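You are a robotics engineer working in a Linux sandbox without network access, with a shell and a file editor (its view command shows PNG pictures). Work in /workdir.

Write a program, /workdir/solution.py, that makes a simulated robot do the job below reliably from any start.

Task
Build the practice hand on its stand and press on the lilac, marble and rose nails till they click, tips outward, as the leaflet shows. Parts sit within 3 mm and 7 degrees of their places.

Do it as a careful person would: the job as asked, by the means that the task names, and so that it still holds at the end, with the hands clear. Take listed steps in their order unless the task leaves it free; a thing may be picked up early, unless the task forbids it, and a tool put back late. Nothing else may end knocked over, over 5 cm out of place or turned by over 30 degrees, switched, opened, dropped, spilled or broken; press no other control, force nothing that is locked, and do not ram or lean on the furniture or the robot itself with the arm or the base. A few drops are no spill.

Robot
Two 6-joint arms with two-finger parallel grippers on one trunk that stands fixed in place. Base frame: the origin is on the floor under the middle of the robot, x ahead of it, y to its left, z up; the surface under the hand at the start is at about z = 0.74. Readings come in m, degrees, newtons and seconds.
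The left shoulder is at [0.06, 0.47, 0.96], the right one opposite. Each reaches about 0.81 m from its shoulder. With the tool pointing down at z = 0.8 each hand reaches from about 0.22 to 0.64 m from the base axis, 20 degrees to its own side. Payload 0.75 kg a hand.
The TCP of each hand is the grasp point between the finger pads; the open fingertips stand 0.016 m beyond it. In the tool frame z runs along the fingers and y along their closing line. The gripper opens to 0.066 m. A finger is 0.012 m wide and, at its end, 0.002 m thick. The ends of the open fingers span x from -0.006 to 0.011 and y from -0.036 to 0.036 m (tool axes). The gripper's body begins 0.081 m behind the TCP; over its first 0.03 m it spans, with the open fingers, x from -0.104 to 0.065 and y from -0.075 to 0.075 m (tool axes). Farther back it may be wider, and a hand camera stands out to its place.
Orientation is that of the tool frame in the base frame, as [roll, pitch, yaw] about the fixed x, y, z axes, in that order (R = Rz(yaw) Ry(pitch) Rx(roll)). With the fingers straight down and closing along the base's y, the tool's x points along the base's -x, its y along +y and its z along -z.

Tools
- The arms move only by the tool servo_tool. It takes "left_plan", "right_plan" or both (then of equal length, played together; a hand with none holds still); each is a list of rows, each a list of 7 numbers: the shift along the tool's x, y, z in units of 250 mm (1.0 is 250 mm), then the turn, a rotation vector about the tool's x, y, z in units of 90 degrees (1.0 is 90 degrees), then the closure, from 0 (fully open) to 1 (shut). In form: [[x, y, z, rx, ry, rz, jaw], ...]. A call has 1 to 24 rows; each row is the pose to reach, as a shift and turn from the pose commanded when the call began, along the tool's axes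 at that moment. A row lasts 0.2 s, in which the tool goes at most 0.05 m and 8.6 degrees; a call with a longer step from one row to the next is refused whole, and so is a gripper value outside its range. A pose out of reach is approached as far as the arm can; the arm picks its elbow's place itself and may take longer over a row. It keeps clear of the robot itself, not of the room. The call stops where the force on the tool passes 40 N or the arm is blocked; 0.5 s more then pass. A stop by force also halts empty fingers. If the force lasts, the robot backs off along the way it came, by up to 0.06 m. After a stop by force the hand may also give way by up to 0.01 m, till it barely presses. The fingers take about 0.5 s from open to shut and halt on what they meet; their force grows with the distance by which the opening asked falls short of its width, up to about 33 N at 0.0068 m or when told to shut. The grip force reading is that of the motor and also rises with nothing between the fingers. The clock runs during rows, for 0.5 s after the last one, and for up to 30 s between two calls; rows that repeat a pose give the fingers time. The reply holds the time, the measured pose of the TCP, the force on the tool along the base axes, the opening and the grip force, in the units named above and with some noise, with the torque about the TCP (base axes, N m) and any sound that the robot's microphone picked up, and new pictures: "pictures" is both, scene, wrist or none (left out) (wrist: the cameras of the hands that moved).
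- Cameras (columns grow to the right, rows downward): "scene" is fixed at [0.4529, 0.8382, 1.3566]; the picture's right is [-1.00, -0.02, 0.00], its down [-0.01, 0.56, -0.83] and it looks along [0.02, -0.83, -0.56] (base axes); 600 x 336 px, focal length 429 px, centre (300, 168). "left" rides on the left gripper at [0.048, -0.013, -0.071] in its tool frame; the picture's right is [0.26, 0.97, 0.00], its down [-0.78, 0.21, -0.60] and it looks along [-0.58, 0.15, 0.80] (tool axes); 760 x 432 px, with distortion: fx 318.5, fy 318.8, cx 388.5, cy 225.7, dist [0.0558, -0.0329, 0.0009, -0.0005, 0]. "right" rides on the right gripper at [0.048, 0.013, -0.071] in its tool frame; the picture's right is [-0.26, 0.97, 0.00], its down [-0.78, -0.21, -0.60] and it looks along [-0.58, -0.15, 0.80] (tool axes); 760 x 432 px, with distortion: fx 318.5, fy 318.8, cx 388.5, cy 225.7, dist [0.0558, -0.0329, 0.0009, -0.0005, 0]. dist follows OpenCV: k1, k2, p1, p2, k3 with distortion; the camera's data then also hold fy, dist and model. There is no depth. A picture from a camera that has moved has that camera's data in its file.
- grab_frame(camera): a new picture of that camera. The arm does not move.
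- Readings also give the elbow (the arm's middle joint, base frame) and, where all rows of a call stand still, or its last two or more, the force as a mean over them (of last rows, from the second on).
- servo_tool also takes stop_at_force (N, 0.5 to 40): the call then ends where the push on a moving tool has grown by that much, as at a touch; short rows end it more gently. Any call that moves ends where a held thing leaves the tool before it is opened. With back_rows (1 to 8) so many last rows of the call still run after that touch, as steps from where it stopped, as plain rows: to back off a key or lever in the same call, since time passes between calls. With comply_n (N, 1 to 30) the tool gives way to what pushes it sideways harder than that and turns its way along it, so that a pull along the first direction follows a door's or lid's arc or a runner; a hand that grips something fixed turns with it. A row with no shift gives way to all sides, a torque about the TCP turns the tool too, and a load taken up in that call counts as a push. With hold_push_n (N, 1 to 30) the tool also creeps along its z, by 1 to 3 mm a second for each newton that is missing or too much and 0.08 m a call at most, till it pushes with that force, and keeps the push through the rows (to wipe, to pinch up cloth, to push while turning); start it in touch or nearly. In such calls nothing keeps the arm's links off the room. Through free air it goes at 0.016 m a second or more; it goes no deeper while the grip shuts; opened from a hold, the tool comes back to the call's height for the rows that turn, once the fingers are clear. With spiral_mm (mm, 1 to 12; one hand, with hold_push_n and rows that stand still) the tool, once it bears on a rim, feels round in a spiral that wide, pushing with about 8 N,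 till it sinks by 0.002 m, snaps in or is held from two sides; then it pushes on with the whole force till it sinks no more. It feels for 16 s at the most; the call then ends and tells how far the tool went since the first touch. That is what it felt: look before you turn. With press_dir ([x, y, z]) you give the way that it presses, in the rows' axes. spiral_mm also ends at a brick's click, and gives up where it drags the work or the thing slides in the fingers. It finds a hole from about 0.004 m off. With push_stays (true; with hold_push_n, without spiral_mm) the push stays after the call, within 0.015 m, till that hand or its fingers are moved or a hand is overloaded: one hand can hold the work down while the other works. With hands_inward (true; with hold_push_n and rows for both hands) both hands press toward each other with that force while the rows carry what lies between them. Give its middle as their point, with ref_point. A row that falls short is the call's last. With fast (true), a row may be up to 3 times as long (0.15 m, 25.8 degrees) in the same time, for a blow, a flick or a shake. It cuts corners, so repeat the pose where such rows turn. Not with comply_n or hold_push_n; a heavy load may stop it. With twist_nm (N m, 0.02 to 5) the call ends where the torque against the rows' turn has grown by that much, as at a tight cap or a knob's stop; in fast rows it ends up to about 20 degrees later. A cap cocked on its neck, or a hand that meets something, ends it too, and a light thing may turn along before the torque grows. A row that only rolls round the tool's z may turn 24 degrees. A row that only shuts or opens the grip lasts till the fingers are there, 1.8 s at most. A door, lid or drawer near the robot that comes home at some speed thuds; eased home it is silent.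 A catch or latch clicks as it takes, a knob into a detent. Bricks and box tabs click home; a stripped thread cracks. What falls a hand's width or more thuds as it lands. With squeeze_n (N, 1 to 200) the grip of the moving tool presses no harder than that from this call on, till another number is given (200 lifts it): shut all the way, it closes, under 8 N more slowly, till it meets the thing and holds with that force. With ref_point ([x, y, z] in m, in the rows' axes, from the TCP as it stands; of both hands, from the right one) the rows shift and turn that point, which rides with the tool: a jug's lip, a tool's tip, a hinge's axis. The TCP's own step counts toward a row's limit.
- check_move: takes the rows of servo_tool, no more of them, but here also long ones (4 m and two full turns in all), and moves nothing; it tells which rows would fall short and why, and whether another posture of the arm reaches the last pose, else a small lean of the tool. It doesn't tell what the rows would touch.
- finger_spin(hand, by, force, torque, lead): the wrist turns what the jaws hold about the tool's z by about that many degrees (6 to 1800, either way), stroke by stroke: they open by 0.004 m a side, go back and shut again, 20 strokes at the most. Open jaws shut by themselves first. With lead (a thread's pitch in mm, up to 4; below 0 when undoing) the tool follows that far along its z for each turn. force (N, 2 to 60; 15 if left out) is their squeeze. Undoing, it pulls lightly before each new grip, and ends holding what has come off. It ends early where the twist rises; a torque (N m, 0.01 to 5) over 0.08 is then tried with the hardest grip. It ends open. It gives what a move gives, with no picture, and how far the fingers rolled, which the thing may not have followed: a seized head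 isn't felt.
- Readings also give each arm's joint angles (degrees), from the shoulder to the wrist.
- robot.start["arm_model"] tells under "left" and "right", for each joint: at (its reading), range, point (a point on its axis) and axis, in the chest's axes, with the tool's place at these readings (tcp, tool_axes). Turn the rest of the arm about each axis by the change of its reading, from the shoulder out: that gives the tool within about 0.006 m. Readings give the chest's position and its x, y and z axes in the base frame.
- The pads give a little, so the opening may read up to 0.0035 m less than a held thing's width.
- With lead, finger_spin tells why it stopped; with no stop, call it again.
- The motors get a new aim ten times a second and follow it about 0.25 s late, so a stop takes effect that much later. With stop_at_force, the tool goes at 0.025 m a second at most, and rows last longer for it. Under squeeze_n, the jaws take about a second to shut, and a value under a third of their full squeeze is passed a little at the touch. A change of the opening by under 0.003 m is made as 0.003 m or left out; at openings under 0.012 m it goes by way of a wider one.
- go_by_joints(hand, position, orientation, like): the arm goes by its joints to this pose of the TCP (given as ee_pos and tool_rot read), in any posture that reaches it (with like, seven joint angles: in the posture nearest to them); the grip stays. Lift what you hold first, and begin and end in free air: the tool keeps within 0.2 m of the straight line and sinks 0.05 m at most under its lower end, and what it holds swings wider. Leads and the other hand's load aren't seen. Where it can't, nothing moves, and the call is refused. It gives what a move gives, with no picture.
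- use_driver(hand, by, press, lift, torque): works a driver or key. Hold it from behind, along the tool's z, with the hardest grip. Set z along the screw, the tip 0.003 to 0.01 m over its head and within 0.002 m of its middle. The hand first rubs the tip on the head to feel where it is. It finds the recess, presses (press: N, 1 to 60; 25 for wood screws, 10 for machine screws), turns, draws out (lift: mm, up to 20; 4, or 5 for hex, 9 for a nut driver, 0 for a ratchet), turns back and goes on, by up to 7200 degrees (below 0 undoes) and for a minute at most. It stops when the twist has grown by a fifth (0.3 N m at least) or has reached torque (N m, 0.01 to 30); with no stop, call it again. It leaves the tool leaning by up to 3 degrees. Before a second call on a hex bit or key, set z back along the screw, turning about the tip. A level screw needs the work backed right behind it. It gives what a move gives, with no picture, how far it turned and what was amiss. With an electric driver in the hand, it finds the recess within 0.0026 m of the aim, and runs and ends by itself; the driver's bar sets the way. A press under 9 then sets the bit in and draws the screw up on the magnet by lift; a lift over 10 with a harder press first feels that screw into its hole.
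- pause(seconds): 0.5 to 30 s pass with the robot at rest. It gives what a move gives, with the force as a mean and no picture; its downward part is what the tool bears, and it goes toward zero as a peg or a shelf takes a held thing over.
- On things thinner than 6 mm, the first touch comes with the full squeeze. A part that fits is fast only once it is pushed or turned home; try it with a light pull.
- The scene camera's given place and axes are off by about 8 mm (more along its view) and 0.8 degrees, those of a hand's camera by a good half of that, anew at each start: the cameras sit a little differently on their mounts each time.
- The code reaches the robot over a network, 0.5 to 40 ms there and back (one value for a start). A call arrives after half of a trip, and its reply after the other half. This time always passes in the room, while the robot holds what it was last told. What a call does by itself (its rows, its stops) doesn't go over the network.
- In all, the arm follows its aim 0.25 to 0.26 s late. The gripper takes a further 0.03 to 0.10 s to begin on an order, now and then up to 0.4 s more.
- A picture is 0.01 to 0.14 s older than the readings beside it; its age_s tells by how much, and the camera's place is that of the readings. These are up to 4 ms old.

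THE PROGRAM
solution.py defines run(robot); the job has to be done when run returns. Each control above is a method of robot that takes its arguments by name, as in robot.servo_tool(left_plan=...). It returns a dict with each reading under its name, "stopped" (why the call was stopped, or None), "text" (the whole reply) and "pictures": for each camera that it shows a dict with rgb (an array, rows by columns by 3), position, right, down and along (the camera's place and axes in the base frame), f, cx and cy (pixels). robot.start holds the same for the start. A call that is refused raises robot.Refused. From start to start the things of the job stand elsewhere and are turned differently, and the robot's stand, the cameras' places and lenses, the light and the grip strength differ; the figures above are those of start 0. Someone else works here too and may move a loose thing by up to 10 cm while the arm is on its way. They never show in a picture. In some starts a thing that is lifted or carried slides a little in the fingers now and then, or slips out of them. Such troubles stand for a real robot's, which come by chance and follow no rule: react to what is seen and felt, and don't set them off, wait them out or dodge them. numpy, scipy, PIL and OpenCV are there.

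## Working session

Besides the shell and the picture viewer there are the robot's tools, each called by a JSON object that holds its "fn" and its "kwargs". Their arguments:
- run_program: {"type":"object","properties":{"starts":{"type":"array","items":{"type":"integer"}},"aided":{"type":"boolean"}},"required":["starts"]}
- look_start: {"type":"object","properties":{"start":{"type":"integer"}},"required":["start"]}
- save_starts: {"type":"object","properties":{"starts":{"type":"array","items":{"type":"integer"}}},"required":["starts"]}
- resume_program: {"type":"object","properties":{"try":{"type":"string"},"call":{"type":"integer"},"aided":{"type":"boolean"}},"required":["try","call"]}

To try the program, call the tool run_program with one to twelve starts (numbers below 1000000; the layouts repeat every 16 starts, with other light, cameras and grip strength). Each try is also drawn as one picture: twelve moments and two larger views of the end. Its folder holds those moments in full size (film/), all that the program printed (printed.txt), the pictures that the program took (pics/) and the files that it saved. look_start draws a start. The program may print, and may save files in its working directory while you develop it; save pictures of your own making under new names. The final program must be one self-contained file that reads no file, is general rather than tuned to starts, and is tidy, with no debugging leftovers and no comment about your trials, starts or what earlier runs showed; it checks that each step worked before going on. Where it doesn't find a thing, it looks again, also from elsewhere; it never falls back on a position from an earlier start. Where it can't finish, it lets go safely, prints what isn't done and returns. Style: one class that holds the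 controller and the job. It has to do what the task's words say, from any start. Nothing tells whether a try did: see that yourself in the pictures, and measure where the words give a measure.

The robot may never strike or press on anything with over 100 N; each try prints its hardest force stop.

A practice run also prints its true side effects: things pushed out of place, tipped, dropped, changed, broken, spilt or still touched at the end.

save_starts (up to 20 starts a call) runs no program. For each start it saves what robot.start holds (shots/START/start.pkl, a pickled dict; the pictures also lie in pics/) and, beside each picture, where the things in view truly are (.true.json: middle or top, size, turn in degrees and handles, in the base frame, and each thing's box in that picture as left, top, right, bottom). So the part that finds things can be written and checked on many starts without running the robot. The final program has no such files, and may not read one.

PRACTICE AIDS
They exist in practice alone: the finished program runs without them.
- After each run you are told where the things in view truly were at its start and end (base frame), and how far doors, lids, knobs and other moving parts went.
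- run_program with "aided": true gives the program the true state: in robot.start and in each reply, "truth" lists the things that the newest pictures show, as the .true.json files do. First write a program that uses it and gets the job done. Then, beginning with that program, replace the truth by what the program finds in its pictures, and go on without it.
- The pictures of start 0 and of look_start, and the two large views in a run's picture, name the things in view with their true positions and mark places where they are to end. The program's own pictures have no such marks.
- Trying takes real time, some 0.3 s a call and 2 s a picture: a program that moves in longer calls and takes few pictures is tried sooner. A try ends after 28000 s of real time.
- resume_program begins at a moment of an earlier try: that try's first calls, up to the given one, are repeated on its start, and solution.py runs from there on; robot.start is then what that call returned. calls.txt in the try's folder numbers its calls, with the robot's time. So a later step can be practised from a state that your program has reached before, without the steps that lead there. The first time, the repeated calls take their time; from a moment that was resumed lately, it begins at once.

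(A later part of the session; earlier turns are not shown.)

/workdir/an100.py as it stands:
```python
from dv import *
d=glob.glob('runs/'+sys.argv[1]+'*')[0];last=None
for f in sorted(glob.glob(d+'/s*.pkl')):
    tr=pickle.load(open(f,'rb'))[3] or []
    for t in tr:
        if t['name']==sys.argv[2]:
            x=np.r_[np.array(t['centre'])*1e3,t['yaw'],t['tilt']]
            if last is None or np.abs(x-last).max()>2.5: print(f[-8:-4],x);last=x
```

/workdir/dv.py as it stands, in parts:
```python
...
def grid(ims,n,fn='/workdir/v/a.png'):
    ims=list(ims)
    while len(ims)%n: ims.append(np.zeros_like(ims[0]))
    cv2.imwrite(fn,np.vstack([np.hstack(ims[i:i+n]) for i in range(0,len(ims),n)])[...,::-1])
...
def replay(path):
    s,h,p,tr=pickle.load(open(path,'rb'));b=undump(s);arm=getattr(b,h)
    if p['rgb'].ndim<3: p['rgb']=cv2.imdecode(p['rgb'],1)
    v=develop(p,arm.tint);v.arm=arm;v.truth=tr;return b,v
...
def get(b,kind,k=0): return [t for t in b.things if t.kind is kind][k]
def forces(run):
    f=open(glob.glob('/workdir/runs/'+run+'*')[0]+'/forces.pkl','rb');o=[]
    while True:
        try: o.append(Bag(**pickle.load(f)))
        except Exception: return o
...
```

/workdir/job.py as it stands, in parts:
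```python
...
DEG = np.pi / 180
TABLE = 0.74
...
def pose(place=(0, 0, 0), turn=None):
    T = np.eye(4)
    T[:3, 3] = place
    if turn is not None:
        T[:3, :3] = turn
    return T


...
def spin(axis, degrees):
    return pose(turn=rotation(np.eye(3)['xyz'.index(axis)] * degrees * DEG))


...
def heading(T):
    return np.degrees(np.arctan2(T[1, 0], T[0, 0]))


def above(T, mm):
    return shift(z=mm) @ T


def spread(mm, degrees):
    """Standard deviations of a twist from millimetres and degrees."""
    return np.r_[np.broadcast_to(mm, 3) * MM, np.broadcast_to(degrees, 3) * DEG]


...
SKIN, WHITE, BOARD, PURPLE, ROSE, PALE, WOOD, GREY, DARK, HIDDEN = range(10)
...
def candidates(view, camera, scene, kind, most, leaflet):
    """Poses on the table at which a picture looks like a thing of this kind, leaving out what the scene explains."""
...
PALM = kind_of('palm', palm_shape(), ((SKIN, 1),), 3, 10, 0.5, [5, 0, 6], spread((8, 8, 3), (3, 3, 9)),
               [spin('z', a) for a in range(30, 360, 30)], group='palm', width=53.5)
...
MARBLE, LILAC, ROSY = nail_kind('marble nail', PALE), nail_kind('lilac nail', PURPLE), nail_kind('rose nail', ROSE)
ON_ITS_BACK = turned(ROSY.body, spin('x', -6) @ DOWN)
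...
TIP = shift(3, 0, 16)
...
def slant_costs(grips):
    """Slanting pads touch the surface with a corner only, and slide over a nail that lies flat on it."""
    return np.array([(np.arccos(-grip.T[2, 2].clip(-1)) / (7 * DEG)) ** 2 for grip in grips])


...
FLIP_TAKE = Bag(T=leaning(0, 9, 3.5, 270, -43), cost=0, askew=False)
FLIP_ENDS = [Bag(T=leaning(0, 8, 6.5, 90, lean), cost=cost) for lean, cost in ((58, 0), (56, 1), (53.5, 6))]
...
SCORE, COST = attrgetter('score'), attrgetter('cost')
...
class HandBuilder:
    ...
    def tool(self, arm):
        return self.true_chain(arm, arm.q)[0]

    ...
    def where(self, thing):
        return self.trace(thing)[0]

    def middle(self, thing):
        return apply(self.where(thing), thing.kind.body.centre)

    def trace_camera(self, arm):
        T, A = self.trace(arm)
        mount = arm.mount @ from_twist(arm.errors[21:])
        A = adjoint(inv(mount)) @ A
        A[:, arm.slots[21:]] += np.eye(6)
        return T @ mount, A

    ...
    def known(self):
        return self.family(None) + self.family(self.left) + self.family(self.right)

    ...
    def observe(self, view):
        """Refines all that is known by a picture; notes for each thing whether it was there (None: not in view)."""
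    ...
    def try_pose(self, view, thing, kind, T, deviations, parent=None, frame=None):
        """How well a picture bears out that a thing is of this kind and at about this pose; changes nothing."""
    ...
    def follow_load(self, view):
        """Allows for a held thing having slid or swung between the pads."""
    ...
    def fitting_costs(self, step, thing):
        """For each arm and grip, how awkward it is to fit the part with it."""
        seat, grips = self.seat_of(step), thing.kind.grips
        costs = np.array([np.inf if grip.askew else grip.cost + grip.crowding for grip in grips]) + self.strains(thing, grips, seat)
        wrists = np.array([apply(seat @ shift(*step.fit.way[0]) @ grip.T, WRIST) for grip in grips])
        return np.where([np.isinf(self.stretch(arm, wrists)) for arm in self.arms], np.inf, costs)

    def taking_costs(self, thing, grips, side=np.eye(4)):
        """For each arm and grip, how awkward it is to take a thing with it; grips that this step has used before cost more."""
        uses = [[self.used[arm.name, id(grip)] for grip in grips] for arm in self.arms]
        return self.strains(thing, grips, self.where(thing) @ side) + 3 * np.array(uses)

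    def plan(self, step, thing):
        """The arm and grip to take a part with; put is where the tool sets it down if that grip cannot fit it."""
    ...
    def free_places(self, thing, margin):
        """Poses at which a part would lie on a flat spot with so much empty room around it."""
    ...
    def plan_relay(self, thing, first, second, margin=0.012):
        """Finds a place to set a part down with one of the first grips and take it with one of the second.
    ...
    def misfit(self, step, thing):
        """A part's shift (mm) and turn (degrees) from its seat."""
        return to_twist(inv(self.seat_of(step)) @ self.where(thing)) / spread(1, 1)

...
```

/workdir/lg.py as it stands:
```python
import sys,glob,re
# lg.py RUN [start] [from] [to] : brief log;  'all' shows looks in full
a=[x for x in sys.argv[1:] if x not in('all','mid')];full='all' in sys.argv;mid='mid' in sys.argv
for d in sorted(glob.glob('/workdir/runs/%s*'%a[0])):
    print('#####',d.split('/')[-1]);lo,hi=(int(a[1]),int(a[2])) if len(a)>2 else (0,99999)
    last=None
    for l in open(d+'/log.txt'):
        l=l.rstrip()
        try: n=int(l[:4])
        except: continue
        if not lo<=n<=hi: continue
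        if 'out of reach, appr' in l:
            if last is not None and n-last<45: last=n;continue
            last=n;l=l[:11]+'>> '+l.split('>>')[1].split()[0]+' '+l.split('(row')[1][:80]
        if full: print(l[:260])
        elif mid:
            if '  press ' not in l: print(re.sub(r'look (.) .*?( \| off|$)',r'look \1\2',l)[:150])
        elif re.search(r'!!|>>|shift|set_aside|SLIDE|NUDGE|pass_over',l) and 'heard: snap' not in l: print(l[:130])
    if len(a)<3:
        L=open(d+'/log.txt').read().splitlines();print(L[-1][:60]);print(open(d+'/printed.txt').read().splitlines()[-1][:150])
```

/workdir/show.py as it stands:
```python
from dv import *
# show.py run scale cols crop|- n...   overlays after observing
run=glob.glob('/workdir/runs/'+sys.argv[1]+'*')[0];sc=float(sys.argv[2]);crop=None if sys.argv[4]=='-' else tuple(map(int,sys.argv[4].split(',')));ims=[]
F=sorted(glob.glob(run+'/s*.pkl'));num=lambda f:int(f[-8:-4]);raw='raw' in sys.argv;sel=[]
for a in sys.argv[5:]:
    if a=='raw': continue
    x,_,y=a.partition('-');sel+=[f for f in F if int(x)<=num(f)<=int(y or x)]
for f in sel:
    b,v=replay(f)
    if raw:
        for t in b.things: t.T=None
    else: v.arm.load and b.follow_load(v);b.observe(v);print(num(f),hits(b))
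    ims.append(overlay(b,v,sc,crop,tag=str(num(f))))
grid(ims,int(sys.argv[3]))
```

View /workdir/v/a.png

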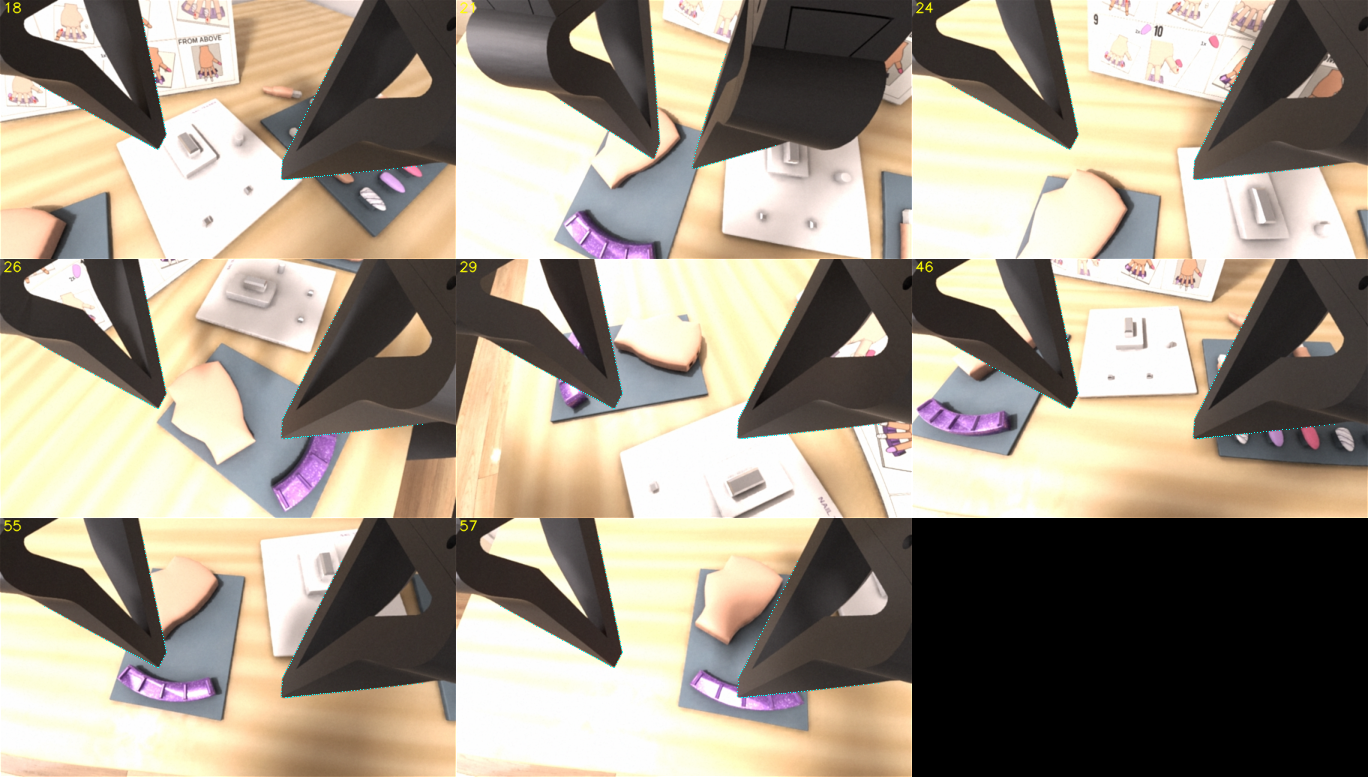

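```bash
cd /workdir && sed -n 110,278p src/b2_pictures.py
```

```text
    rgb = (sample(view.rgb, line - side) + sample(view.rgb, line) + sample(view.rgb, line + side)) / 3
    n = len(steps)

    def window(a, start):
        return sum(a[:, 4 + k:n - 4 + k] for k in range(start, start + 3)) / 3

    def sides(image, rows):
        values = sample(image, line[rows])
        return (window(values, -4) + window(values, -3)) / 2, (window(values, 1) + window(values, 2)) / 2

    fit, unclear = np.zeros((2, len(line), n - 8))
    light = np.log(rgb.mean(2) + 8)
    darker = window(light, 1) - window(light, -3)
    for tone in np.unique(rim.tone):
        rows = rim.tone == tone
        if tone in view.maps:
            (inside, outside), glare = sides(view.maps[tone], rows), sides(view.glare, rows)
            fit[rows] = np.clip(1.4 * (inside - outside), 0, 1) ** 2
            if tone != WHITE:
                unclear[rows] = np.maximum(inside, glare[0]) * np.maximum(glare[0], glare[1] * outside / 0.45).clip(0, 1)
            if tone in view.grades:
                grade, plausible = (sides(image, rows) for image in view.grades[tone])
                fit[rows] = np.maximum(fit[rows], plausible[0] * np.clip((grade[0] - grade[1]) / 0.16, 0, 1) ** 2)
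        elif tone == DARK:
            fit[rows] = np.clip(darker[rows] / 0.5, 0, 1) ** 2 * expit((window(light[rows], 1) - 4.25) / 0.06)
        else:
            fit[rows] = np.clip(darker[rows] / 0.15, 0, 1) ** 2
    change = rgb[:, 2:] - rgb[:, :-2]
    hue = np.outer(rim.tone == SKIN, (4, -8, 4)) + np.outer(rim.tone == PALE, (3, 0, -3))
    slope = np.hypot(norm(change, axis=2), np.einsum('nsk,nk->ns', change, hue))
    before, peak, after = slope[:, 2:-4], slope[:, 3:-3], slope[:, 4:-2]
    offset = steps[4:-4] + np.clip(0.5 * (before - after) / np.minimum(before - 2 * peak + after, -1e-6), -0.5, 0.5)
    strongest = cv2.dilate(peak, np.ones((1, 7), np.uint8))
    fit = np.maximum(fit, 0.6 * unclear * np.clip((peak - 4) / 10, 0, 1))
    fit *= (peak >= before) & (peak > after) & in_frame(view, line[:, 4:-4], 2)
    return offset, fit * (peak / np.maximum(strongest, 1e-6)) ** 2 * peak / (peak + 8)


def nearest_edge(offset, fit, expected, width):
    """The offset of the edge near where it is expected, and a weight from 0 to 1 for there being one."""
    weight = fit * np.exp(-0.5 * ((offset - expected[:, None]) / width) ** 2)
    total = weight.sum(1)
    return (weight * offset).sum(1) / np.maximum(total, 1e-9), total / (total + 0.12)


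def search(view, bodies, covers, doubt):
    """Samples twists of the bodies widely for those at which their outlines best enclose their tones."""
    rims = [outline(view, body, T, bodies + covers, 6) for body, T in bodies]
    variances, axes = np.linalg.eigh(doubt)
    root = axes * np.sqrt(np.maximum(variances, 0))
    moves = np.vstack([rim.moves @ root[6 * k:6 * k + 6] for k, rim in enumerate(rims)])
    main = np.linalg.eigh(np.einsum('nik,nil->kl', moves, moves))[1][:, -6:]
    pixels, normal, tones = (np.concatenate([getattr(rim, name) for rim in rims]) for name in ('pixels', 'normal', 'tone'))
    maps = {tone: cv2.GaussianBlur(view.maps[tone], (0, 0), 2) for tone in set(tones) & set(view.maps)}
    if not maps:
        return np.zeros((len(bodies), 6))
    dice = np.random.default_rng(0)
    draws = dice.normal(0, 1.5, (4000, 6))
    for _ in range(5):
        at = pixels + np.einsum('nik,dk->dni', moves @ main, draws, optimize=True)
        contrast = sum((sample(member, (at - 4 * normal)[:, tones == tone]) - sample(member, (at + 4 * normal)[:, tones == tone])).sum(1)
                       for tone, member in maps.items())
        best = draws[np.argsort(0.003 * np.sum(draws ** 2, 1) - contrast / len(tones))[:30]]
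        draws = np.vstack([best, dice.choice(best, 800) + dice.multivariate_normal(np.zeros(6), 0.25 * np.cov(best.T), 800)])
    return (root @ main @ best[0]).reshape(-1, 6)


def align(view, bodies, covers, doubt, widely=False):
    """Fits (body, pose) pairs, whose twists have the joint covariance doubt, to the edges in a picture."""
    count = len(bodies)
    twists, reach = (search(view, bodies, covers, doubt), np.full(count, 10)) if widely else (np.zeros((count, 6)), None)
    for _ in range(6):
        placed = [(body, T @ from_twist(twist)) for (body, T), twist in zip(bodies, twists)]
        rims = [outline(view, body, T, placed + covers) for body, T in placed]
        if reach is None:
            blocks = [doubt[6 * k:6 * k + 6, 6 * k:6 * k + 6] for k in range(count)]
            reach = np.array([np.sqrt(np.max(np.sum(rim.J @ block * rim.J, 1), initial=0)) for rim, block in zip(rims, blocks)])
            reach = np.clip(2 * reach + 2, 5, 40)
        edges = [find_edges(view, rim, int(far)) if len(rim.J) else None for rim, far in zip(rims, reach)]
        start, noises = twists.copy(), [shape_noise(rim) for rim in rims]
        for share in (0.5, 0.35, 0.25, 0.18):
            H, pull, hits = np.zeros((6 * count, 6 * count)), np.zeros((count, 6)), np.zeros(count)
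            for k, rim in enumerate(rims):
                if edges[k]:
                    width = max(reach[k] * share, 0.9)
                    offset, weight = nearest_edge(*edges[k], rim.J @ (twists[k] - start[k]), width)
                    weighted = solve(noises[k] + np.diag((1.5 * width) ** 2 / (weight + 1e-6)), rim.J).T
                    H[6 * k:6 * k + 6, 6 * k:6 * k + 6] = weighted @ rim.J
                    pull[k], hits[k] = weighted @ (offset + rim.J @ start[k]), weight.mean()
            twists = (doubt @ solve(np.eye(6 * count) + H @ doubt, pull.ravel())).reshape(-1, 6)
        if reach.max() <= 4:
            break
        reach = np.maximum(reach * 0.5, 4)
    score = np.average(hits, weights=[len(rim.J) ** 0.5 + 1e-6 for rim in rims])
    return Bag(twists=twists, H=H, pull=pull.ravel(), hits=hits, rims=rims, score=score)


def stencil(body, tone, yaw, grid, cells):
    """A body seen from above on a grid: +1 where it has the tone, and as much below 0 in a band around that."""
    mask = np.zeros((2 * cells + 1,) * 2, np.uint8)
    for corners in (c for c, own in zip(body.corners, body.tones) if own == tone):
        hull = cv2.convexHull((apply(spin('z', yaw), corners - body.centre)[:, :2] / grid + cells).astype(np.float32))
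        cv2.fillConvexPoly(mask, np.round(hull * 8).astype(np.int32), 1, shift=3)
    mask = cv2.erode(mask, np.ones((2, 2), np.uint8)) if mask.sum() > 60 else mask
    band = cv2.dilate(mask, np.ones((9, 9), np.uint8)) - cv2.dilate(mask, np.ones((3, 3), np.uint8))
    return (mask / mask.sum() - band / band.sum()).astype(np.float32)


def candidates(view, camera, scene, kind, most, leaflet):
    """Poses on the table at which a picture looks like a thing of this kind, leaving out what the scene explains."""
    body, grid = kind.body, kind.grid * MM
    height = TABLE + kind.lies[0] * MM
    xs, ys = np.arange(0.2, 0.78, grid), np.arange(-0.52, 0.52, grid)
    rays = apply(inv(camera), np.stack(np.broadcast_arrays(xs[None], ys[:, None], height + body.centre[2]), -1))
    pixels = project(view, rays)
    free = in_frame(view, pixels) & (norm(rays, axis=2) < 0.5)
    if leaflet is not None:
        free &= (xs[None] < leaflet[0] + 0.03) | (np.abs(ys[:, None] - leaflet[1]) > 0.26)
    depth, met = first_met(scene, rays[free])
    free[free] = depth > 0.995
    layers = [(tone, share, ((sample(view.maps[tone], pixels) - 0.5) * free).astype(np.float32)) for tone, share in kind.tones]
    rows, columns = np.nonzero(cv2.blur(layers[0][2], (5, 5)) > 0.25)
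    if not len(rows):
        return []
    cells = int(body.radius / grid) + 5
    y0, x0 = max(rows.min() - cells, 0), max(columns.min() - cells, 0)
    window = np.s_[y0:rows.max() + cells, x0:columns.max() + cells]
    yaws = np.arange(0, 360, kind.yaw_step)
    scores = np.array([sum(share * cv2.filter2D(layer[window], -1, stencil(body, tone, yaw, grid, cells),
                                                borderType=cv2.BORDER_CONSTANT) for tone, share, layer in layers) for yaw in yaws])
    best, found = scores.max(0), []
    while len(found) < most and best.max() > kind.likeness:
        row, column = np.unravel_index(best.argmax(), best.shape)
        T = pose((xs[x0 + column], ys[y0 + row], height)) @ spin('z', yaws[scores[:, row, column].argmax()])
        found.append(T @ pose(-body.centre * (1, 1, 0)))
        cv2.circle(best, (int(column), int(row)), int(0.7 * body.radius / grid), 0, -1)
    return found


def lightness(view, T, points):
    """Logarithmic brightness at a grid of points (mm) of a body at T in the camera frame."""
    return np.log(sample(view.rgb, project(view, apply(T, points * MM))) + 8).mean(2)


def shows_nail_underside(view, T):
    """A nail's flat underside is evenly lit, while its arched top has a flank that is darker than its middle line."""
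    y = np.linspace(-6, 10, 40)
    x = np.outer((0, 0.3, -0.3, 0.85, -0.85), np.interp(y, (-6, 1, 10), (6.2, 7.3, 7.25)))
    light = np.percentile(lightness(view, T, np.stack(np.broadcast_arrays(x, y, 0), -1)), 90, axis=1)
    return light[:3].max() - light[3:].min() < 0.045


def shows_cradle_underside(view, T):
    """The cradle bar's underside has peg holes, which are darker than all around them."""
    patch = box((-2, 0, 2), (-1.5, 0, 1.5), (20 if inv(T)[2, 3] > 0 else 0.9,))
    spots = np.array([(side * x, y, 0) for side in (1, -1) for x, y in ((30, -2), (21, -3.5), (39, 0.5), (28, 6), (32, -10))])
    light = np.median(lightness(view, T, spots[:, None] + patch), 1).reshape(2, -1)
    return np.max(light[:, 1:].min(1) - light[:, 0]) > 0.45


def floor_votes(view, camera, scene, floor):
    """Where on a grid a picture shows the table top ending towards the robot, and where a board (+) or none (-)."""
    rays = apply(inv(camera), floor)
    pixels = project(view, rays)
    free = in_frame(view, pixels)
    free[free] = np.isinf(first_met(scene, rays[free])[0])
    log = np.log(sample(view.rgb, pixels) + 8)
    ends = np.roll(sample(view.maps[WOOD], pixels), -1, 0) * (norm(log - np.roll(log, 2, 0), axis=2) > 0.2)
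    return np.array([ends * cv2.erode(free.astype(np.uint8), np.ones((7, 5), np.uint8)), free * (sample(view.maps[BOARD], pixels) - 0.3)])
```

```bash
cd /workdir && cat > an103.py <<'E'
from dv import *
import job
run=glob.glob('/workdir/runs/078_start117*')[0];ims=[]
for f in sorted(glob.glob(run+'/s*.pkl')):
    n=int(f[-8:-4]);b,v=replay(f)
    if v.arm.name!='left': continue
    b.observe(v)
    palm=get(b,PALM);cam=b.trace_camera(v.arm)[0]
    T=pose((0.455,0.286,TABLE+0.005))@spin('z',58)@pose(-PALM.body.centre*(1,1,0))
    t=b.try_pose(v,palm,PALM,T,PALM.doubt)
    if t.shown<0.3: continue
    scene=b.scene(cam,[x for x in b.known() if x is not b.stand]);out=[]
    for lk in (0.5,0.4,0.3,0.2):
        PALM.likeness=lk;c=candidates(v,cam,scene,PALM,2,b.leaflet)
        out.append(' '.join('%.0f/%.0f'%(norm((x-T)[:2,3])*1e3,heading(inv(T)@x)) for x in c))
    print(n,'true %.2f sh %.1f'%(t.score,t.shown),'tint',np.round(v.arm.tint,2)*100,out)
    if n in (26,29,57): ims+= [np.clip(v.rgb,0,255).astype(np.uint8)[::-2,::-2],np.repeat((v.maps[SKIN]*255).astype(np.uint8)[::-2,::-2,None],3,2),np.repeat((v.glare*255).astype(np.uint8)[::-2,::-2,None],3,2)]
grid(ims,3)
E
python3 an103.py
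```

```text
21 true 0.73 sh 0.7 tint [ 0. -2.] ['', '', '', '']
24 true 0.80 sh 0.6 tint [ 0. -2.] ['', '', '', '']
26 true 0.80 sh 1.0 tint [ 0. -2.] ['', '', '', '30/-148']
29 true 0.76 sh 1.0 tint [ 0. -2.] ['', '', '', '']
55 true 0.81 sh 0.6 tint [ 0. -2.] ['', '', '', '6/2']
57 true 0.84 sh 1.0 tint [ 0. -2.] ['', '3/2', '3/2', '3/2 43/122']
59 true 0.82 sh 0.7 tint [ 0. -2.] ['', '', '', '12/2 368/-28']
69 true 0.80 sh 0.9 tint [ 0. -2.] ['', '', '', '6/2']
71 true 0.79 sh 0.8 tint [ 0. -2.] ['', '', '', '']
84 true 0.79 sh 0.3 tint [ 0. -2.] ['', '', '', '']
98 true 0.78 sh 1.0 tint [ 0. -2.] ['', '', '', '4/2']
100 true 0.85 sh 0.7 tint [ 0. -2.] ['', '', '', '6/2']
112 true 0.79 sh 0.6 tint [ 0. -2.] ['', '', '', '']
114 true 0.85 sh 0.9 tint [ 0. -2.] ['', '2/2', '2/2 51/172', '2/2 51/172']
128 true 0.85 sh 0.5 tint [ 0. -2.] ['', '', '', '']
```

View /workdir/v/a.png

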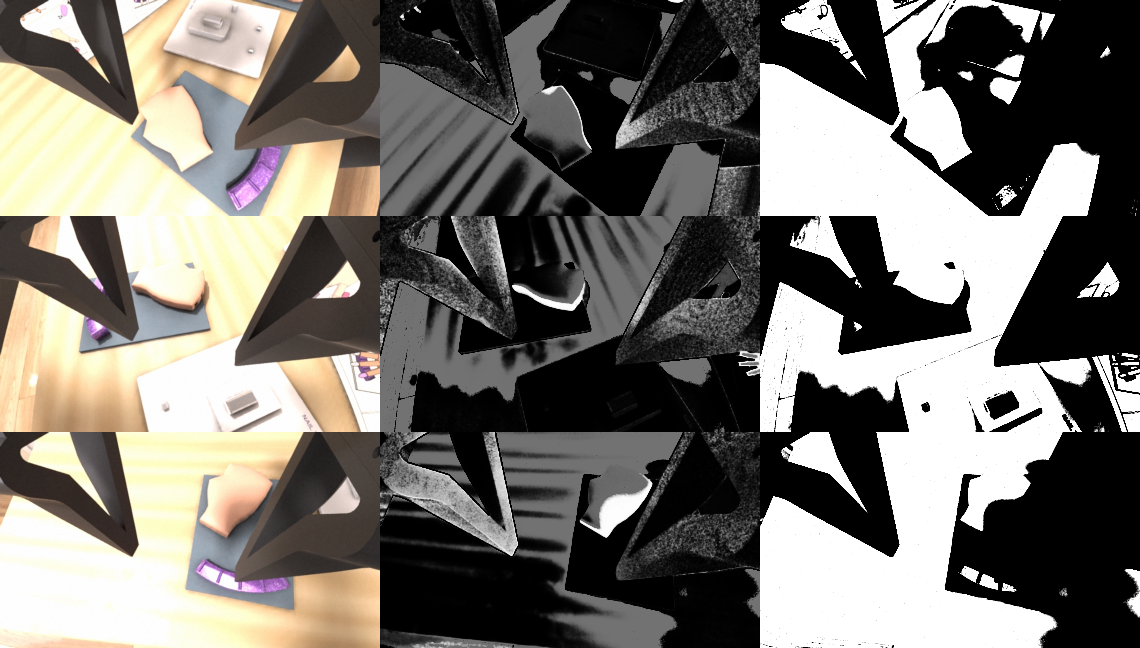

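```bash
cd /workdir && cat > an103.py <<'E'
from dv import *
import job
run=glob.glob('/workdir/runs/078_start117*')[0];ims=[]
T=pose((0.455,0.286,TABLE+0.005))@spin('z',58)@pose(-PALM.body.centre*(1,1,0))
for f in sorted(glob.glob(run+'/s*.pkl'))[int(sys.argv[1])::2]:
    n=int(f[-8:-4]);b,v=replay(f)
    if v.arm.name!='left': continue
    b.observe(v)
    palm=get(b,PALM);cam=b.trace_camera(v.arm)[0]
    t=b.try_pose(v,palm,PALM,T,PALM.doubt)
    scene=b.scene(cam,[x for x in b.known() if x is not b.stand]);out=[]
    keep=v.maps[SKIN]
    for lk,g in ((0.2,0),(0.4,1)):
        PALM.likeness=lk;v.maps[SKIN]=np.maximum(keep,g*v.glare);c=candidates(v,cam,scene,PALM,2,b.leaflet);v.maps[SKIN]=keep;o=''
        for x in c:
            best=max((b.try_pose(v,palm,PALM,x@var,PALM.doubt) for var in [np.eye(4)]+PALM.variants),key=SCORE)
            o+=' %.2f(%.1f)@%.0f/%.0f'%(best.score,best.shown,norm((best.fitted-T)[:2,3])*1e3,heading(inv(T)@best.fitted))
        out.append(o)
    print(n,'true %.2f sh %.1f'%(t.score,t.shown),out,flush=True)
E
(python3 an103.py 0 > /tmp/o1 & python3 an103.py 1 >/tmp/o2; wait); cat /tmp/o1 /tmp/o2 | sort -n
```

```text
18 true 0.86 sh 0.2 [' 0.15(0.8)@381/122', ' 0.48(0.4)@257/-84 0.24(0.8)@251/-69']
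21 true 0.73 sh 0.7 ['', ' 0.31(0.7)@152/-3 0.73(0.7)@2/1']
24 true 0.80 sh 0.6 ['', ' 0.80(0.6)@2/1']
26 true 0.80 sh 1.0 [' 0.40(0.9)@32/-89', ' 0.80(1.0)@2/1 0.41(0.8)@240/134']
29 true 0.76 sh 1.0 ['', ' 0.77(1.0)@1/1 0.28(0.8)@150/172']
46 true 0.78 sh 0.3 [' 0.19(0.3)@381/112 0.42(0.7)@365/93', ' 0.35(0.9)@293/140 0.43(0.6)@403/-47']
55 true 0.81 sh 0.6 [' 0.81(0.6)@1/-0', ' 0.81(0.6)@1/-0 0.24(0.8)@181/35']
57 true 0.84 sh 1.0 [' 0.84(1.0)@2/1 0.43(0.5)@41/153', ' 0.84(1.0)@2/1 0.42(0.5)@209/122']
59 true 0.82 sh 0.7 [' 0.82(0.7)@1/-0 0.32(0.3)@366/115', ' 0.61(0.7)@5/-5 0.27(0.5)@164/-161']
69 true 0.80 sh 0.9 [' 0.81(0.9)@2/0', ' 0.81(0.9)@2/0 0.36(0.8)@171/102']
71 true 0.79 sh 0.8 ['', ' 0.79(0.8)@2/1']
73 true 0.83 sh 0.1 [' 0.27(0.6)@390/135', ' 0.34(0.7)@290/171']
84 true 0.79 sh 0.3 ['', '']
86 true 0.74 sh 0.3 ['', '']
89 true 0.87 sh 0.1 [' 0.17(0.9)@455/57 0.21(0.7)@504/-77', ' 0.25(0.8)@236/121 0.30(0.7)@274/42']
98 true 0.78 sh 1.0 [' 0.79(1.0)@3/1', ' 0.78(1.0)@3/1 0.33(1.0)@205/127']
100 true 0.85 sh 0.7 [' 0.85(0.7)@3/1', ' 0.85(0.7)@3/1']
102 true 0.00 sh 0.0 [' 0.26(0.6)@485/127 0.25(0.5)@413/47', ' 0.33(0.7)@204/38']
112 true 0.79 sh 0.6 ['', ' 0.79(0.6)@3/1 0.34(0.3)@198/9']
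114 true 0.85 sh 0.9 [' 0.85(0.9)@3/1 0.26(1.0)@42/147', ' 0.85(0.9)@3/1']
116 true 0.00 sh 0.0 ['', ' 0.46(0.5)@313/-63 0.47(0.3)@239/-33']
126 true 0.55 sh 0.2 ['', ' 0.35(1.0)@125/44']
128 true 0.85 sh 0.5 ['', ' 0.46(0.6)@215/140']
```

```bash
cd /workdir && python3 lg.py 078_start114 885 900 all | cut -c1-220;  python3 show.py 078_start114 0.6 3 - 889-906
```

```text
##### 078_start114
 889 2193s == DONE thumb nail [ 0.3 -0.5  0.3 -0.5 -0.1  1.1]
 889 2193s == check
 889 2193s review
 893 2200s   look l stan:0.88/0.7 crad:0.65/0.6 palm:0.81/0.7 long:0.80/0.6 marb:0.87/0.8 medi:0.68/0.6 marb:0.82/0.7 medi:0.79/0.7 lila:0.84/0.9 shor:0.80/0.6 lila:0.69/0.8 thum:0.73/0.6 rose:0.67/0.7  | off [-0.  -0.7 
 893 2200s review
 897 2207s   look r crad:0.66/0.4 palm:0.81/0.7 long:0.78/0.6 marb:0.82/0.8 medi:0.70/0.3 medi:0.72/0.6 lila:0.73/0.8 shor:0.68/0.4 thum:0.65/0.6 rose:0.71/1.0  | off [ 0.3 -0.7  0.2 -1.8 -0.9  2.2]
893 stan:0.88/0.7 crad:0.65/0.6 palm:0.81/0.7 long:0.80/0.6 marb:0.87/0.8 medi:0.68/0.6 marb:0.82/0.7 medi:0.79/0.7 lila:0.84/0.9 shor:0.80/0.6 lila:0.69/0.8 thum:0.73/0.6 rose:0.67/0.7
897 crad:0.66/0.4 palm:0.81/0.7 long:0.78/0.6 marb:0.82/0.8 medi:0.70/0.3 medi:0.72/0.6 lila:0.73/0.8 shor:0.68/0.4 thum:0.65/0.6 rose:0.71/1.0
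901 
903 
906 
```

View /workdir/v/a.png

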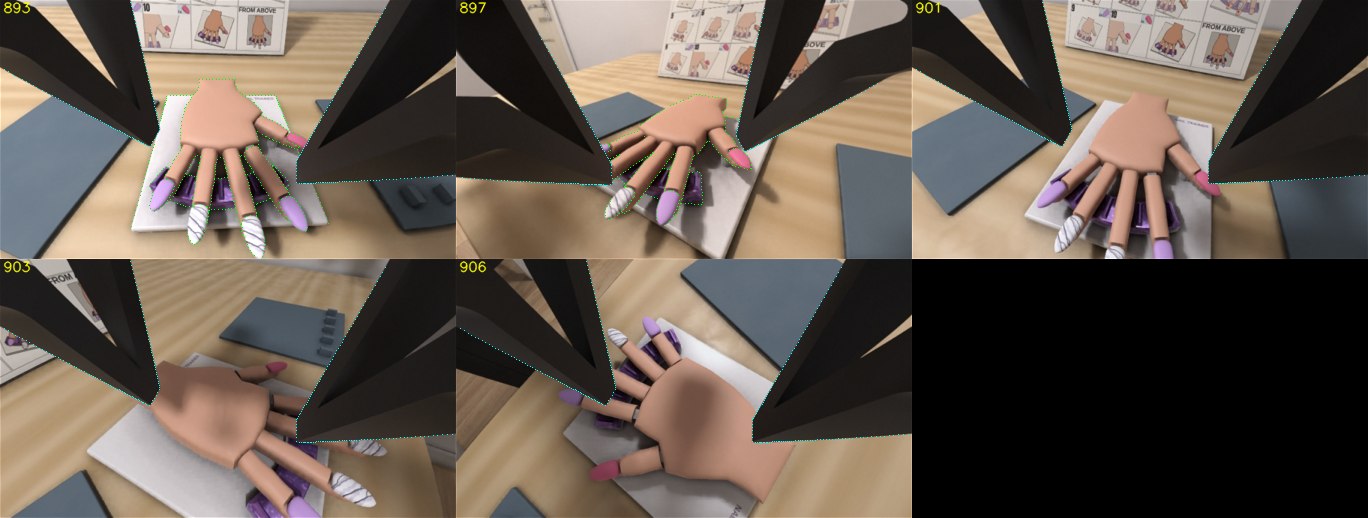

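```bash
cd /workdir && python3 lg.py 078_start115 | cut -c1-110 | head -8; grep -n "== middle nail" runs/078_start115/log.txt; python3 lg.py 078_start115 370 560 mid | cut -c1-130 | grep -v "look .$" | head -70
```

```text
##### 078_start115
  29  175s shift [0. 0. 0.]
  70  277s shift [0. 0. 0.]
 140  579s   !! in grasp the medium finger is not where it was
 365 1264s   !! in install the middle nail does not sit in its place
 491 1557s   !! in fetch the marble nail cannot be gripped as it lies
 506 1592s   !! in fetch the marble nail cannot be gripped as it lies
 520 1623s   !! in fetch the marble nail cannot be gripped as it lies
165: 338 1203s == middle nail failures 0
184: 369 1273s == middle nail failures 1
##### 078_start115
 380 1314s grasp marble nail right cost 3 lean 24 at [ 318.7 -212.2  758. ]
 396 1339s   width 13.0 [-0.   1.1 -0.6  1.2 -0.1 -0. ]
 396 1339s present
 400 1350s   look r | off [-0.8 -3.7 25.5 -1.3 -0.4 -0.2]
 402 1353s   look r | off [ 0.7 -3.3  7.9 -0.5 -0.6 -0.3]
 404 1357s   aligned  | off [-0.3 -0.1  4.5  0.2 -0.6 -0.3]
 405 1360s   look r | off [-0.6 -0.3  4.5  0.2 -0.5 -0.2]
 405 1360s   aligned  | off [-0.6 -0.3  4.5  0.2 -0.5 -0.2]
 406 1363s   look r | off [-0.7 -0.2  4.7  0.3 -0.4 -0.1]
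 408 1367s   aligned  | off [-0.  -1.   4.3  0.  -0.8  0.3]
 409 1369s   look r | off [-0.  -0.8  4.5 -0.1 -0.8  0.4]
 409 1369s let_go
 415 1377s   look r | off [ 0.  -0.6  1.6 -0.1 -0.1  1.3]
 415 1377s press_on
 415 1382s hold_palm
 417 1388s   look l | off [-0.1  0.7  1.5 -0.1 -0.2  1.5]
 430 1414s   look r | off [-0.1  0.6  1.5 -0.1 -0.3  1.6]
 439 1446s    >> heard: snap
 446 1463s == DONE middle nail [-0.1  0.6 -0.  -0.1 -0.2  1.4]
 446 1463s == ring nail failures 0
 446 1477s grasp marble nail left cost 11 lean 2 at [350.  102.4 744. ] relay
 467 1510s   width 13.0 [0.1 0.3 3.  0.  0.1 0.1]
 467 1510s put_down [333.  228.  744.3]
 473 1523s let_go
 491 1557s   !! in fetch the marble nail cannot be gripped as it lies
 491 1557s recover
 492 1559s review
 495 1566s == ring nail failures 1
 506 1592s   !! in fetch the marble nail cannot be gripped as it lies
 506 1592s recover
 507 1594s review
 510 1601s == ring nail failures 2
 520 1623s   !! in fetch the marble nail cannot be gripped as it lies
 520 1623s recover
 521 1625s review
 524 1631s == ring nail failures 3
 535 1655s   !! in fetch the marble nail cannot be gripped as it lies
 535 1655s recover
 536 1657s review
 539 1664s == ring nail failures 4
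 550 1693s   !! in fetch the marble nail cannot be gripped as it lies
 550 1693s recover
 551 1695s review
 554 1702s == ring nail failures 5
```

```bash
cd /workdir && python3 lg.py 078_start115 350 372 mid | cut -c1-130; python3 an100.py 078_start115 'marble nail' | tail -12; python3 show.py 078_start115 1 3 180,0,640,300 358-365 476-491
```

```text
##### 078_start115
 350 1230s   look r
 352 1237s   look r | off [-3.3 -2.3 26.   0.3  0.2 -0.3]
 354 1242s   look r | off [-0.4 -3.1  9.1 -0.1 -0.4 -0.3]
 356 1247s   aligned  | off [ 0.3 -1.6  4.2 -0.  -0.2  0.2]
 357 1249s   look r | off [ 0.5 -1.5  4.1 -0.1 -0.3  0.2]
 357 1249s let_go
 363 1258s   look r | off [ 0.5 -1.5  1.5 -0.   0.   0.2]
 363 1258s review
 365 1264s   look r | off [ 0.5 -1.5  1.5  0.   0.   0.2]
 365 1264s   !! in install the middle nail does not sit in its place
 365 1264s recover
 365 1264s review
 369 1273s   look l | off [ 0.5 -1.5  1.5  0.   0.   0.2]
 369 1273s == middle nail failures 1
 371 1279s   look l
0643 [343. 230. 748. -91. 174.]
0643 [356.  47. 780. -78.   0.]
0645 [343. 230. 748. -91. 174.]
0645 [356.  47. 780. -78.   0.]
0647 [343. 230. 748. -91. 174.]
0647 [356.  47. 780. -78.   0.]
0649 [343. 230. 748. -91. 174.]
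0649 [356.  47. 780. -78.   0.]
0652 [343. 230. 748. -91. 174.]
0652 [356.  47. 780. -78.   0.]
0654 [343. 230. 748. -91. 174.]
0654 [356.  47. 780. -78.   0.]
363 stan:0.85/0.3 crad:0.67/0.4 palm:0.69/0.5 long:0.78/0.5 marb:0.10/0.6 medi:0.81/0.6 medi:0.75/0.8 shor:0.82/0.2 thum:0.75/0.6
365 stan:0.87/0.6 crad:0.59/0.4 palm:0.73/0.7 long:0.78/0.7 marb:0.22/0.9 medi:0.81/0.7 medi:0.79/0.8 shor:0.78/0.4 thum:0.70/0.7
482 crad:0.64/0.2 palm:0.76/0.1 shor:0.85/0.6
484 marb:0.78/1.0
486 crad:0.64/0.4 palm:0.77/0.1 medi:0.81/0.4 shor:0.83/0.7 marb:0.76/1.0
489 crad:0.56/0.1 palm:0.73/0.0 marb:0.80/1.0
491 marb:0.66/1.0
```

View /workdir/v/a.png

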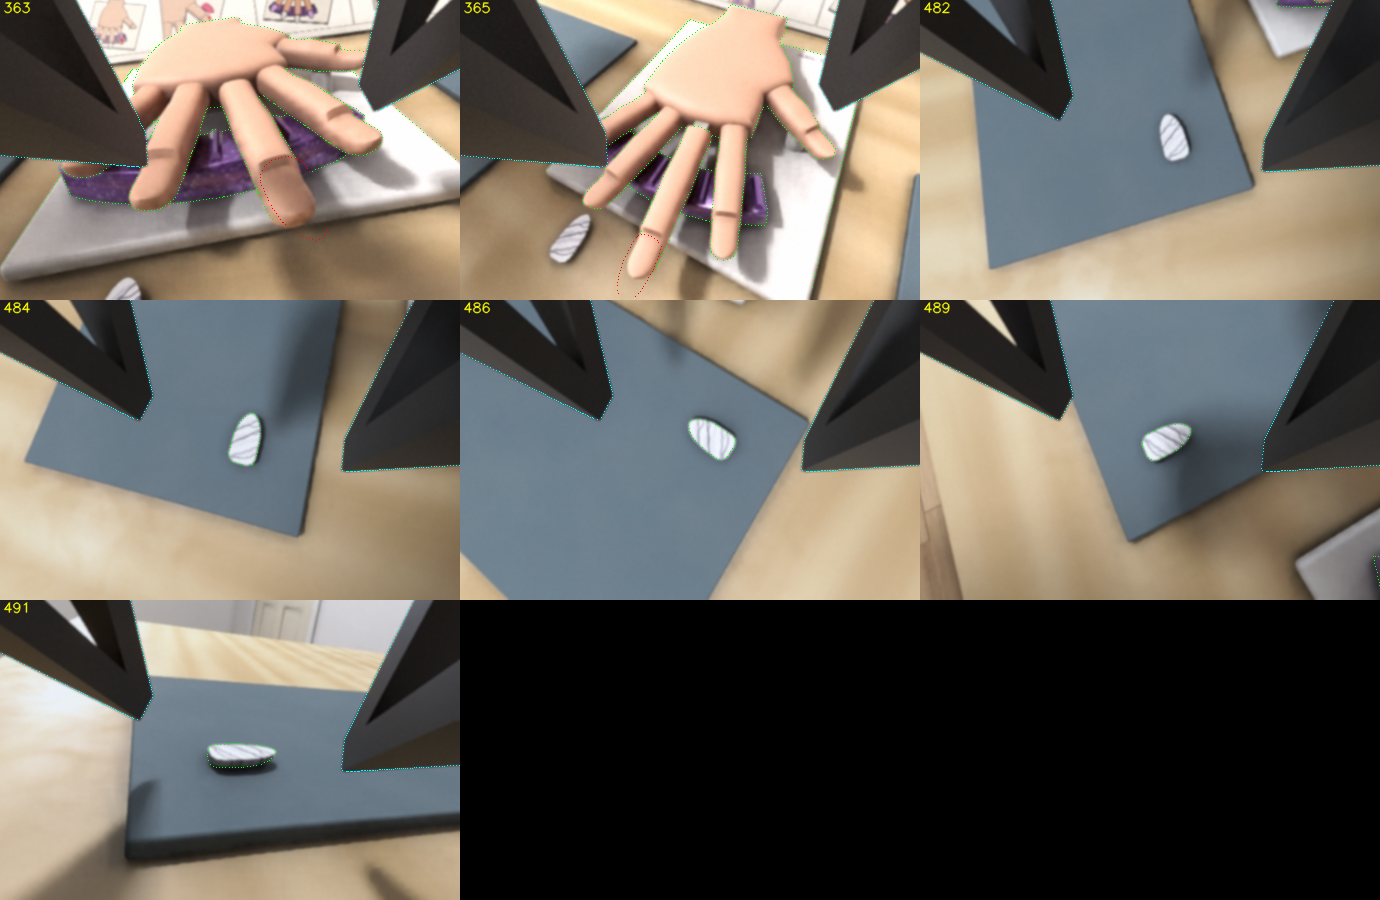

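```bash
cd /workdir && python3 an100.py 078_start115 'marble nail' | awk '$1>=350 && $1<=365' | head -12; python3 an100.py 078_start115 'long practice finger' | awk '$1>=340 && $1<=450' | head; python3 - <<'E'
from dv import *
for c in forces('078_start115'):
    if 354<=c.n<=363: print(c.n,c.arm,c.who[-3:],(c.tool@TIP)[:3,3]*1e3,np.array(c.f),c.w)
b,v=replay('runs/078_start115/s0491.pkl')
th=[t for t in b.things if t.kind is MARBLE and t.parent is None][0];b.observe(v)
print(b.where(th)[:3,3]*1e3,heading(th.T),th.T[2,2])
step=b.steps['ring nail'];give=b.fitting_costs(step,th);print('give',give.min(1))
again=give+slant_costs(th.kind.grips);print(again.min(1))
take=b.taking_costs(th,[FLIP_TAKE],ON_ITS_BACK);print('take',take)
for m in (.03,.015,.02): print(m,len(b.free_places(th,m)))
p=b.plan(step,th);print(p.cost)
p=b.plan_relay(th, (FLIP_ENDS, take + [end.cost for end in FLIP_ENDS]), (th.kind.grips, again), .03);print(p.cost)
print(b.table_edge,b.leaflet)
E
```

```text
0350 [321. -92. 773. -89.   0.]
0350 [ 322. -210.  760.  -90.    0.]
0352 [359.  55. 806. -80.   1.]
0354 [359.  52. 789. -80.   1.]
0357 [360.  52. 784. -80.   1.]
0363 [352. 104. 742. -86. 174.]
0363 [402.  57. 775. -79.   0.]
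354 right ['watch', 'look', 'snap'] [364.2  51.6 787.4] [-1.9 -4.4 -1.2] 13.0
355 right ['align', 'settle', 'drive'] [366.3  52.9 784.1] [ 2.3  4.5 -0.5] 13.0
356 right ['align', 'settle', 'drive'] [365.8  51.2 782.5] [-0.1  0.9 -0.5] 13.0
357 right ['watch', 'look', 'snap'] [365.9  51.2 782.6] [-0.3  0.7 -1.2] 13.0
358 right ['let_go', 'release', 'slacken'] [365.   51.1 781.9] [ 0.1  1.  -1. ] 13.799999999999999
359 right ['let_go', 'release', 'set_jaws'] [365.9  50.5 782.5] [ 0.2 -1.2 -1.5] 16.6
360 right ['lay_on', 'let_go', 'set_jaws'] [366.1  50.5 782.7] [ 1.4  2.7 -0.2] 27.799999999999997
361 right ['rise', 'move', 'drive'] [366.   51.2 795.4] [ 3.6  7.4 -0.8] 27.799999999999997
362 right ['lay_on', 'let_go', 'set_jaws'] [365.9  51.  795.5] [ 1.8  3.1 -1.4] 65.8
363 right ['look_at_seat', 'look', 'snap'] [365.9  51.  795.6] [ 1.6  4.5 -1.6] 65.8
[341.1 229.8 749.7] -97.8582144742812 -0.9955362133061018
give [2.1 inf]
[7.5 inf]
take [[6.3]
 [inf]]
0.03 592
0.015 1804
0.02 1260
29.70975117442563
29.70975117442563
0.21500000000000008 [0.6 0.1]
```

```bash
cd /workdir && python3 an100.py 078_start115 'long practice finger' | head; python3 lg.py 078_start115 120 140 mid | cut -c1-130; python3 - <<'E'
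from dv import *
for n in (352,354,357,363,365,369):
    b,v=replay('runs/078_start115/s%04d.pkl'%n)
    v.arm.load and b.follow_load(v);b.observe(v)
    st=b.steps['middle finger'];f=st.thing
    print(n,'finger misfit',b.misfit(st,f),'hit %.2f sh %.1f'%(f.hit,f.shown),'est',b.middle(f)*1e3,'%.1f'%heading(b.where(f)), 'palm',b.middle(f.parent)*1e3,[ (t['name'][:6],t['centre'],t['yaw']) for t in v.truth if 'long' in t['name']])
b,v=replay('runs/078_start115/s0491.pkl')
nail=[t for t in b.things if t.kind is MARBLE and t.parent is None][0]
T=nail.T;play=spread((2, 2, 1.5), (1, 1, 4))
flat=pose([*T[:2, 3], TABLE]) @ spin('z', np.arctan2(-T[0, 1], T[1, 1]) / DEG) @ ON_ITS_BACK
for h in range(-2,23,4):
    t=b.try_pose(v,nail,nail.kind,above(flat,h),play);print(h,'%.2f'%t.score,t.middle*1e3)
E
python3 show.py 078_start115 2 2 200,60,560,330 354 357
```

```text
0003 [432. -90. 754. -90.   0.]
0118 [431. -92. 766. -90.   1.]
0120 [381.  58. 798. -80.   1.]
0122 [386.  58. 778. -80.   2.]
0129 [396.  59. 776. -81.   2.]
0131 [407.  61. 776. -81.   2.]
0363 [402.  57. 775. -79.   0.]
##### 078_start115
 120  441s   look r | off [ -1.8 -26.4  22.3   0.2   0.5   0.4]
 122  454s   look r | off [ -0.7 -21.5   2.4   0.1   0.2   0.2]
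 123  457s   aligned  | off [  0.6 -18.9   0.3  -1.    0.6   0.6]
 127  467s   aligned  | off [ -0.3 -15.6  -0.7  -0.7   0.2   0.3]
 129  477s   look r | off [ -0.5 -11.6   1.    0.9   0.2  -0.2]
 131  490s   look r | off [-0.6 -0.5  0.3 -0.4 -0.2  0.1]
 131  490s let_go
 136  501s   look r | off [-0.1 -1.  -0.2 -0.6 -0.2 -1.8]
 136  501s == DONE middle finger [-0.1 -0.7  0.  -0.  -0.1 -1.6]
 136  501s == index finger failures 0
 136  519s identify medium finger
 138  529s   look r
 138  530s   is medium finger True
 138  555s grasp medium finger right cost 2 lean 24 at [ 462.6 -172.5  753.9]
 140  578s   look r
 140  579s   !! in grasp the medium finger is not where it was
 140  579s recover
352 finger misfit [-0.  -0.9 -0.1 -0.4 -0.  -1. ] hit 0.87 sh 0.5 est [403.9  57.5 774.5] -80.6 palm [502.   71.9 775. ] [('long p', [0.407, 0.06, 0.775], -81.0)]
354 finger misfit [-0.1 -1.  -0.  -0.4  0.  -1.1] hit 0.78 sh 0.3 est [403.8  57.5 774.5] -80.7 palm [502.   71.9 775. ] [('long p', [0.407, 0.06, 0.775], -81.0)]
357 finger misfit [-0.1 -1.1 -0.  -0.4  0.1 -1.3] hit 0.71 sh 0.3 est [403.7  57.5 774.5] -80.8 palm [502.   71.9 774.9] [('long p', [0.407, 0.06, 0.775], -81.0)]
363 finger misfit [ 0.2 -6.8  0.  -0.4  0.1  1.2] hit 0.78 sh 0.5 est [398.5  54.7 774.5] -78.2 palm [502.   72.  774.9] [('long p', [0.402, 0.057, 0.775], -79.0)]
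365 finger misfit [ 0.5 -7.   0.3 -0.4  0.   0.3] hit 0.78 sh 0.7 est [398.3  54.6 773.9] -78.7 palm [502.   72.4 775.1] [('long p', [0.402, 0.057, 0.775], -79.0)]
369 finger misfit [ 0.3 -6.8  0.1 -0.2 -0.1  0.1] hit 0.84 sh 0.8 est [398.5  54.8 774.8] -78.7 palm [502.   72.6 774.7] [('long p', [0.402, 0.057, 0.775], -79.0)]
-2 0.64 [342.5 233.3 745.1]
2 0.59 [341.8 231.2 746.2]
6 0.60 [341.1 229.4 747.2]
10 0.53 [340.6 227.7 748.1]
14 0.00 [340.9 229.  756.6]
18 0.00 [340.9 228.9 760.5]
22 0.00 [340.8 229.1 764.7]
354 stan:0.82/0.2 crad:0.62/0.4 palm:0.75/0.1 long:0.78/0.3 medi:0.83/0.5 medi:0.75/0.4 shor:0.78/0.5 marb:0.80/0.6
357 stan:0.81/0.2 crad:0.68/0.4 palm:0.73/0.1 long:0.71/0.3 medi:0.81/0.4 medi:0.78/0.3 shor:0.80/0.5 marb:0.82/0.5
```

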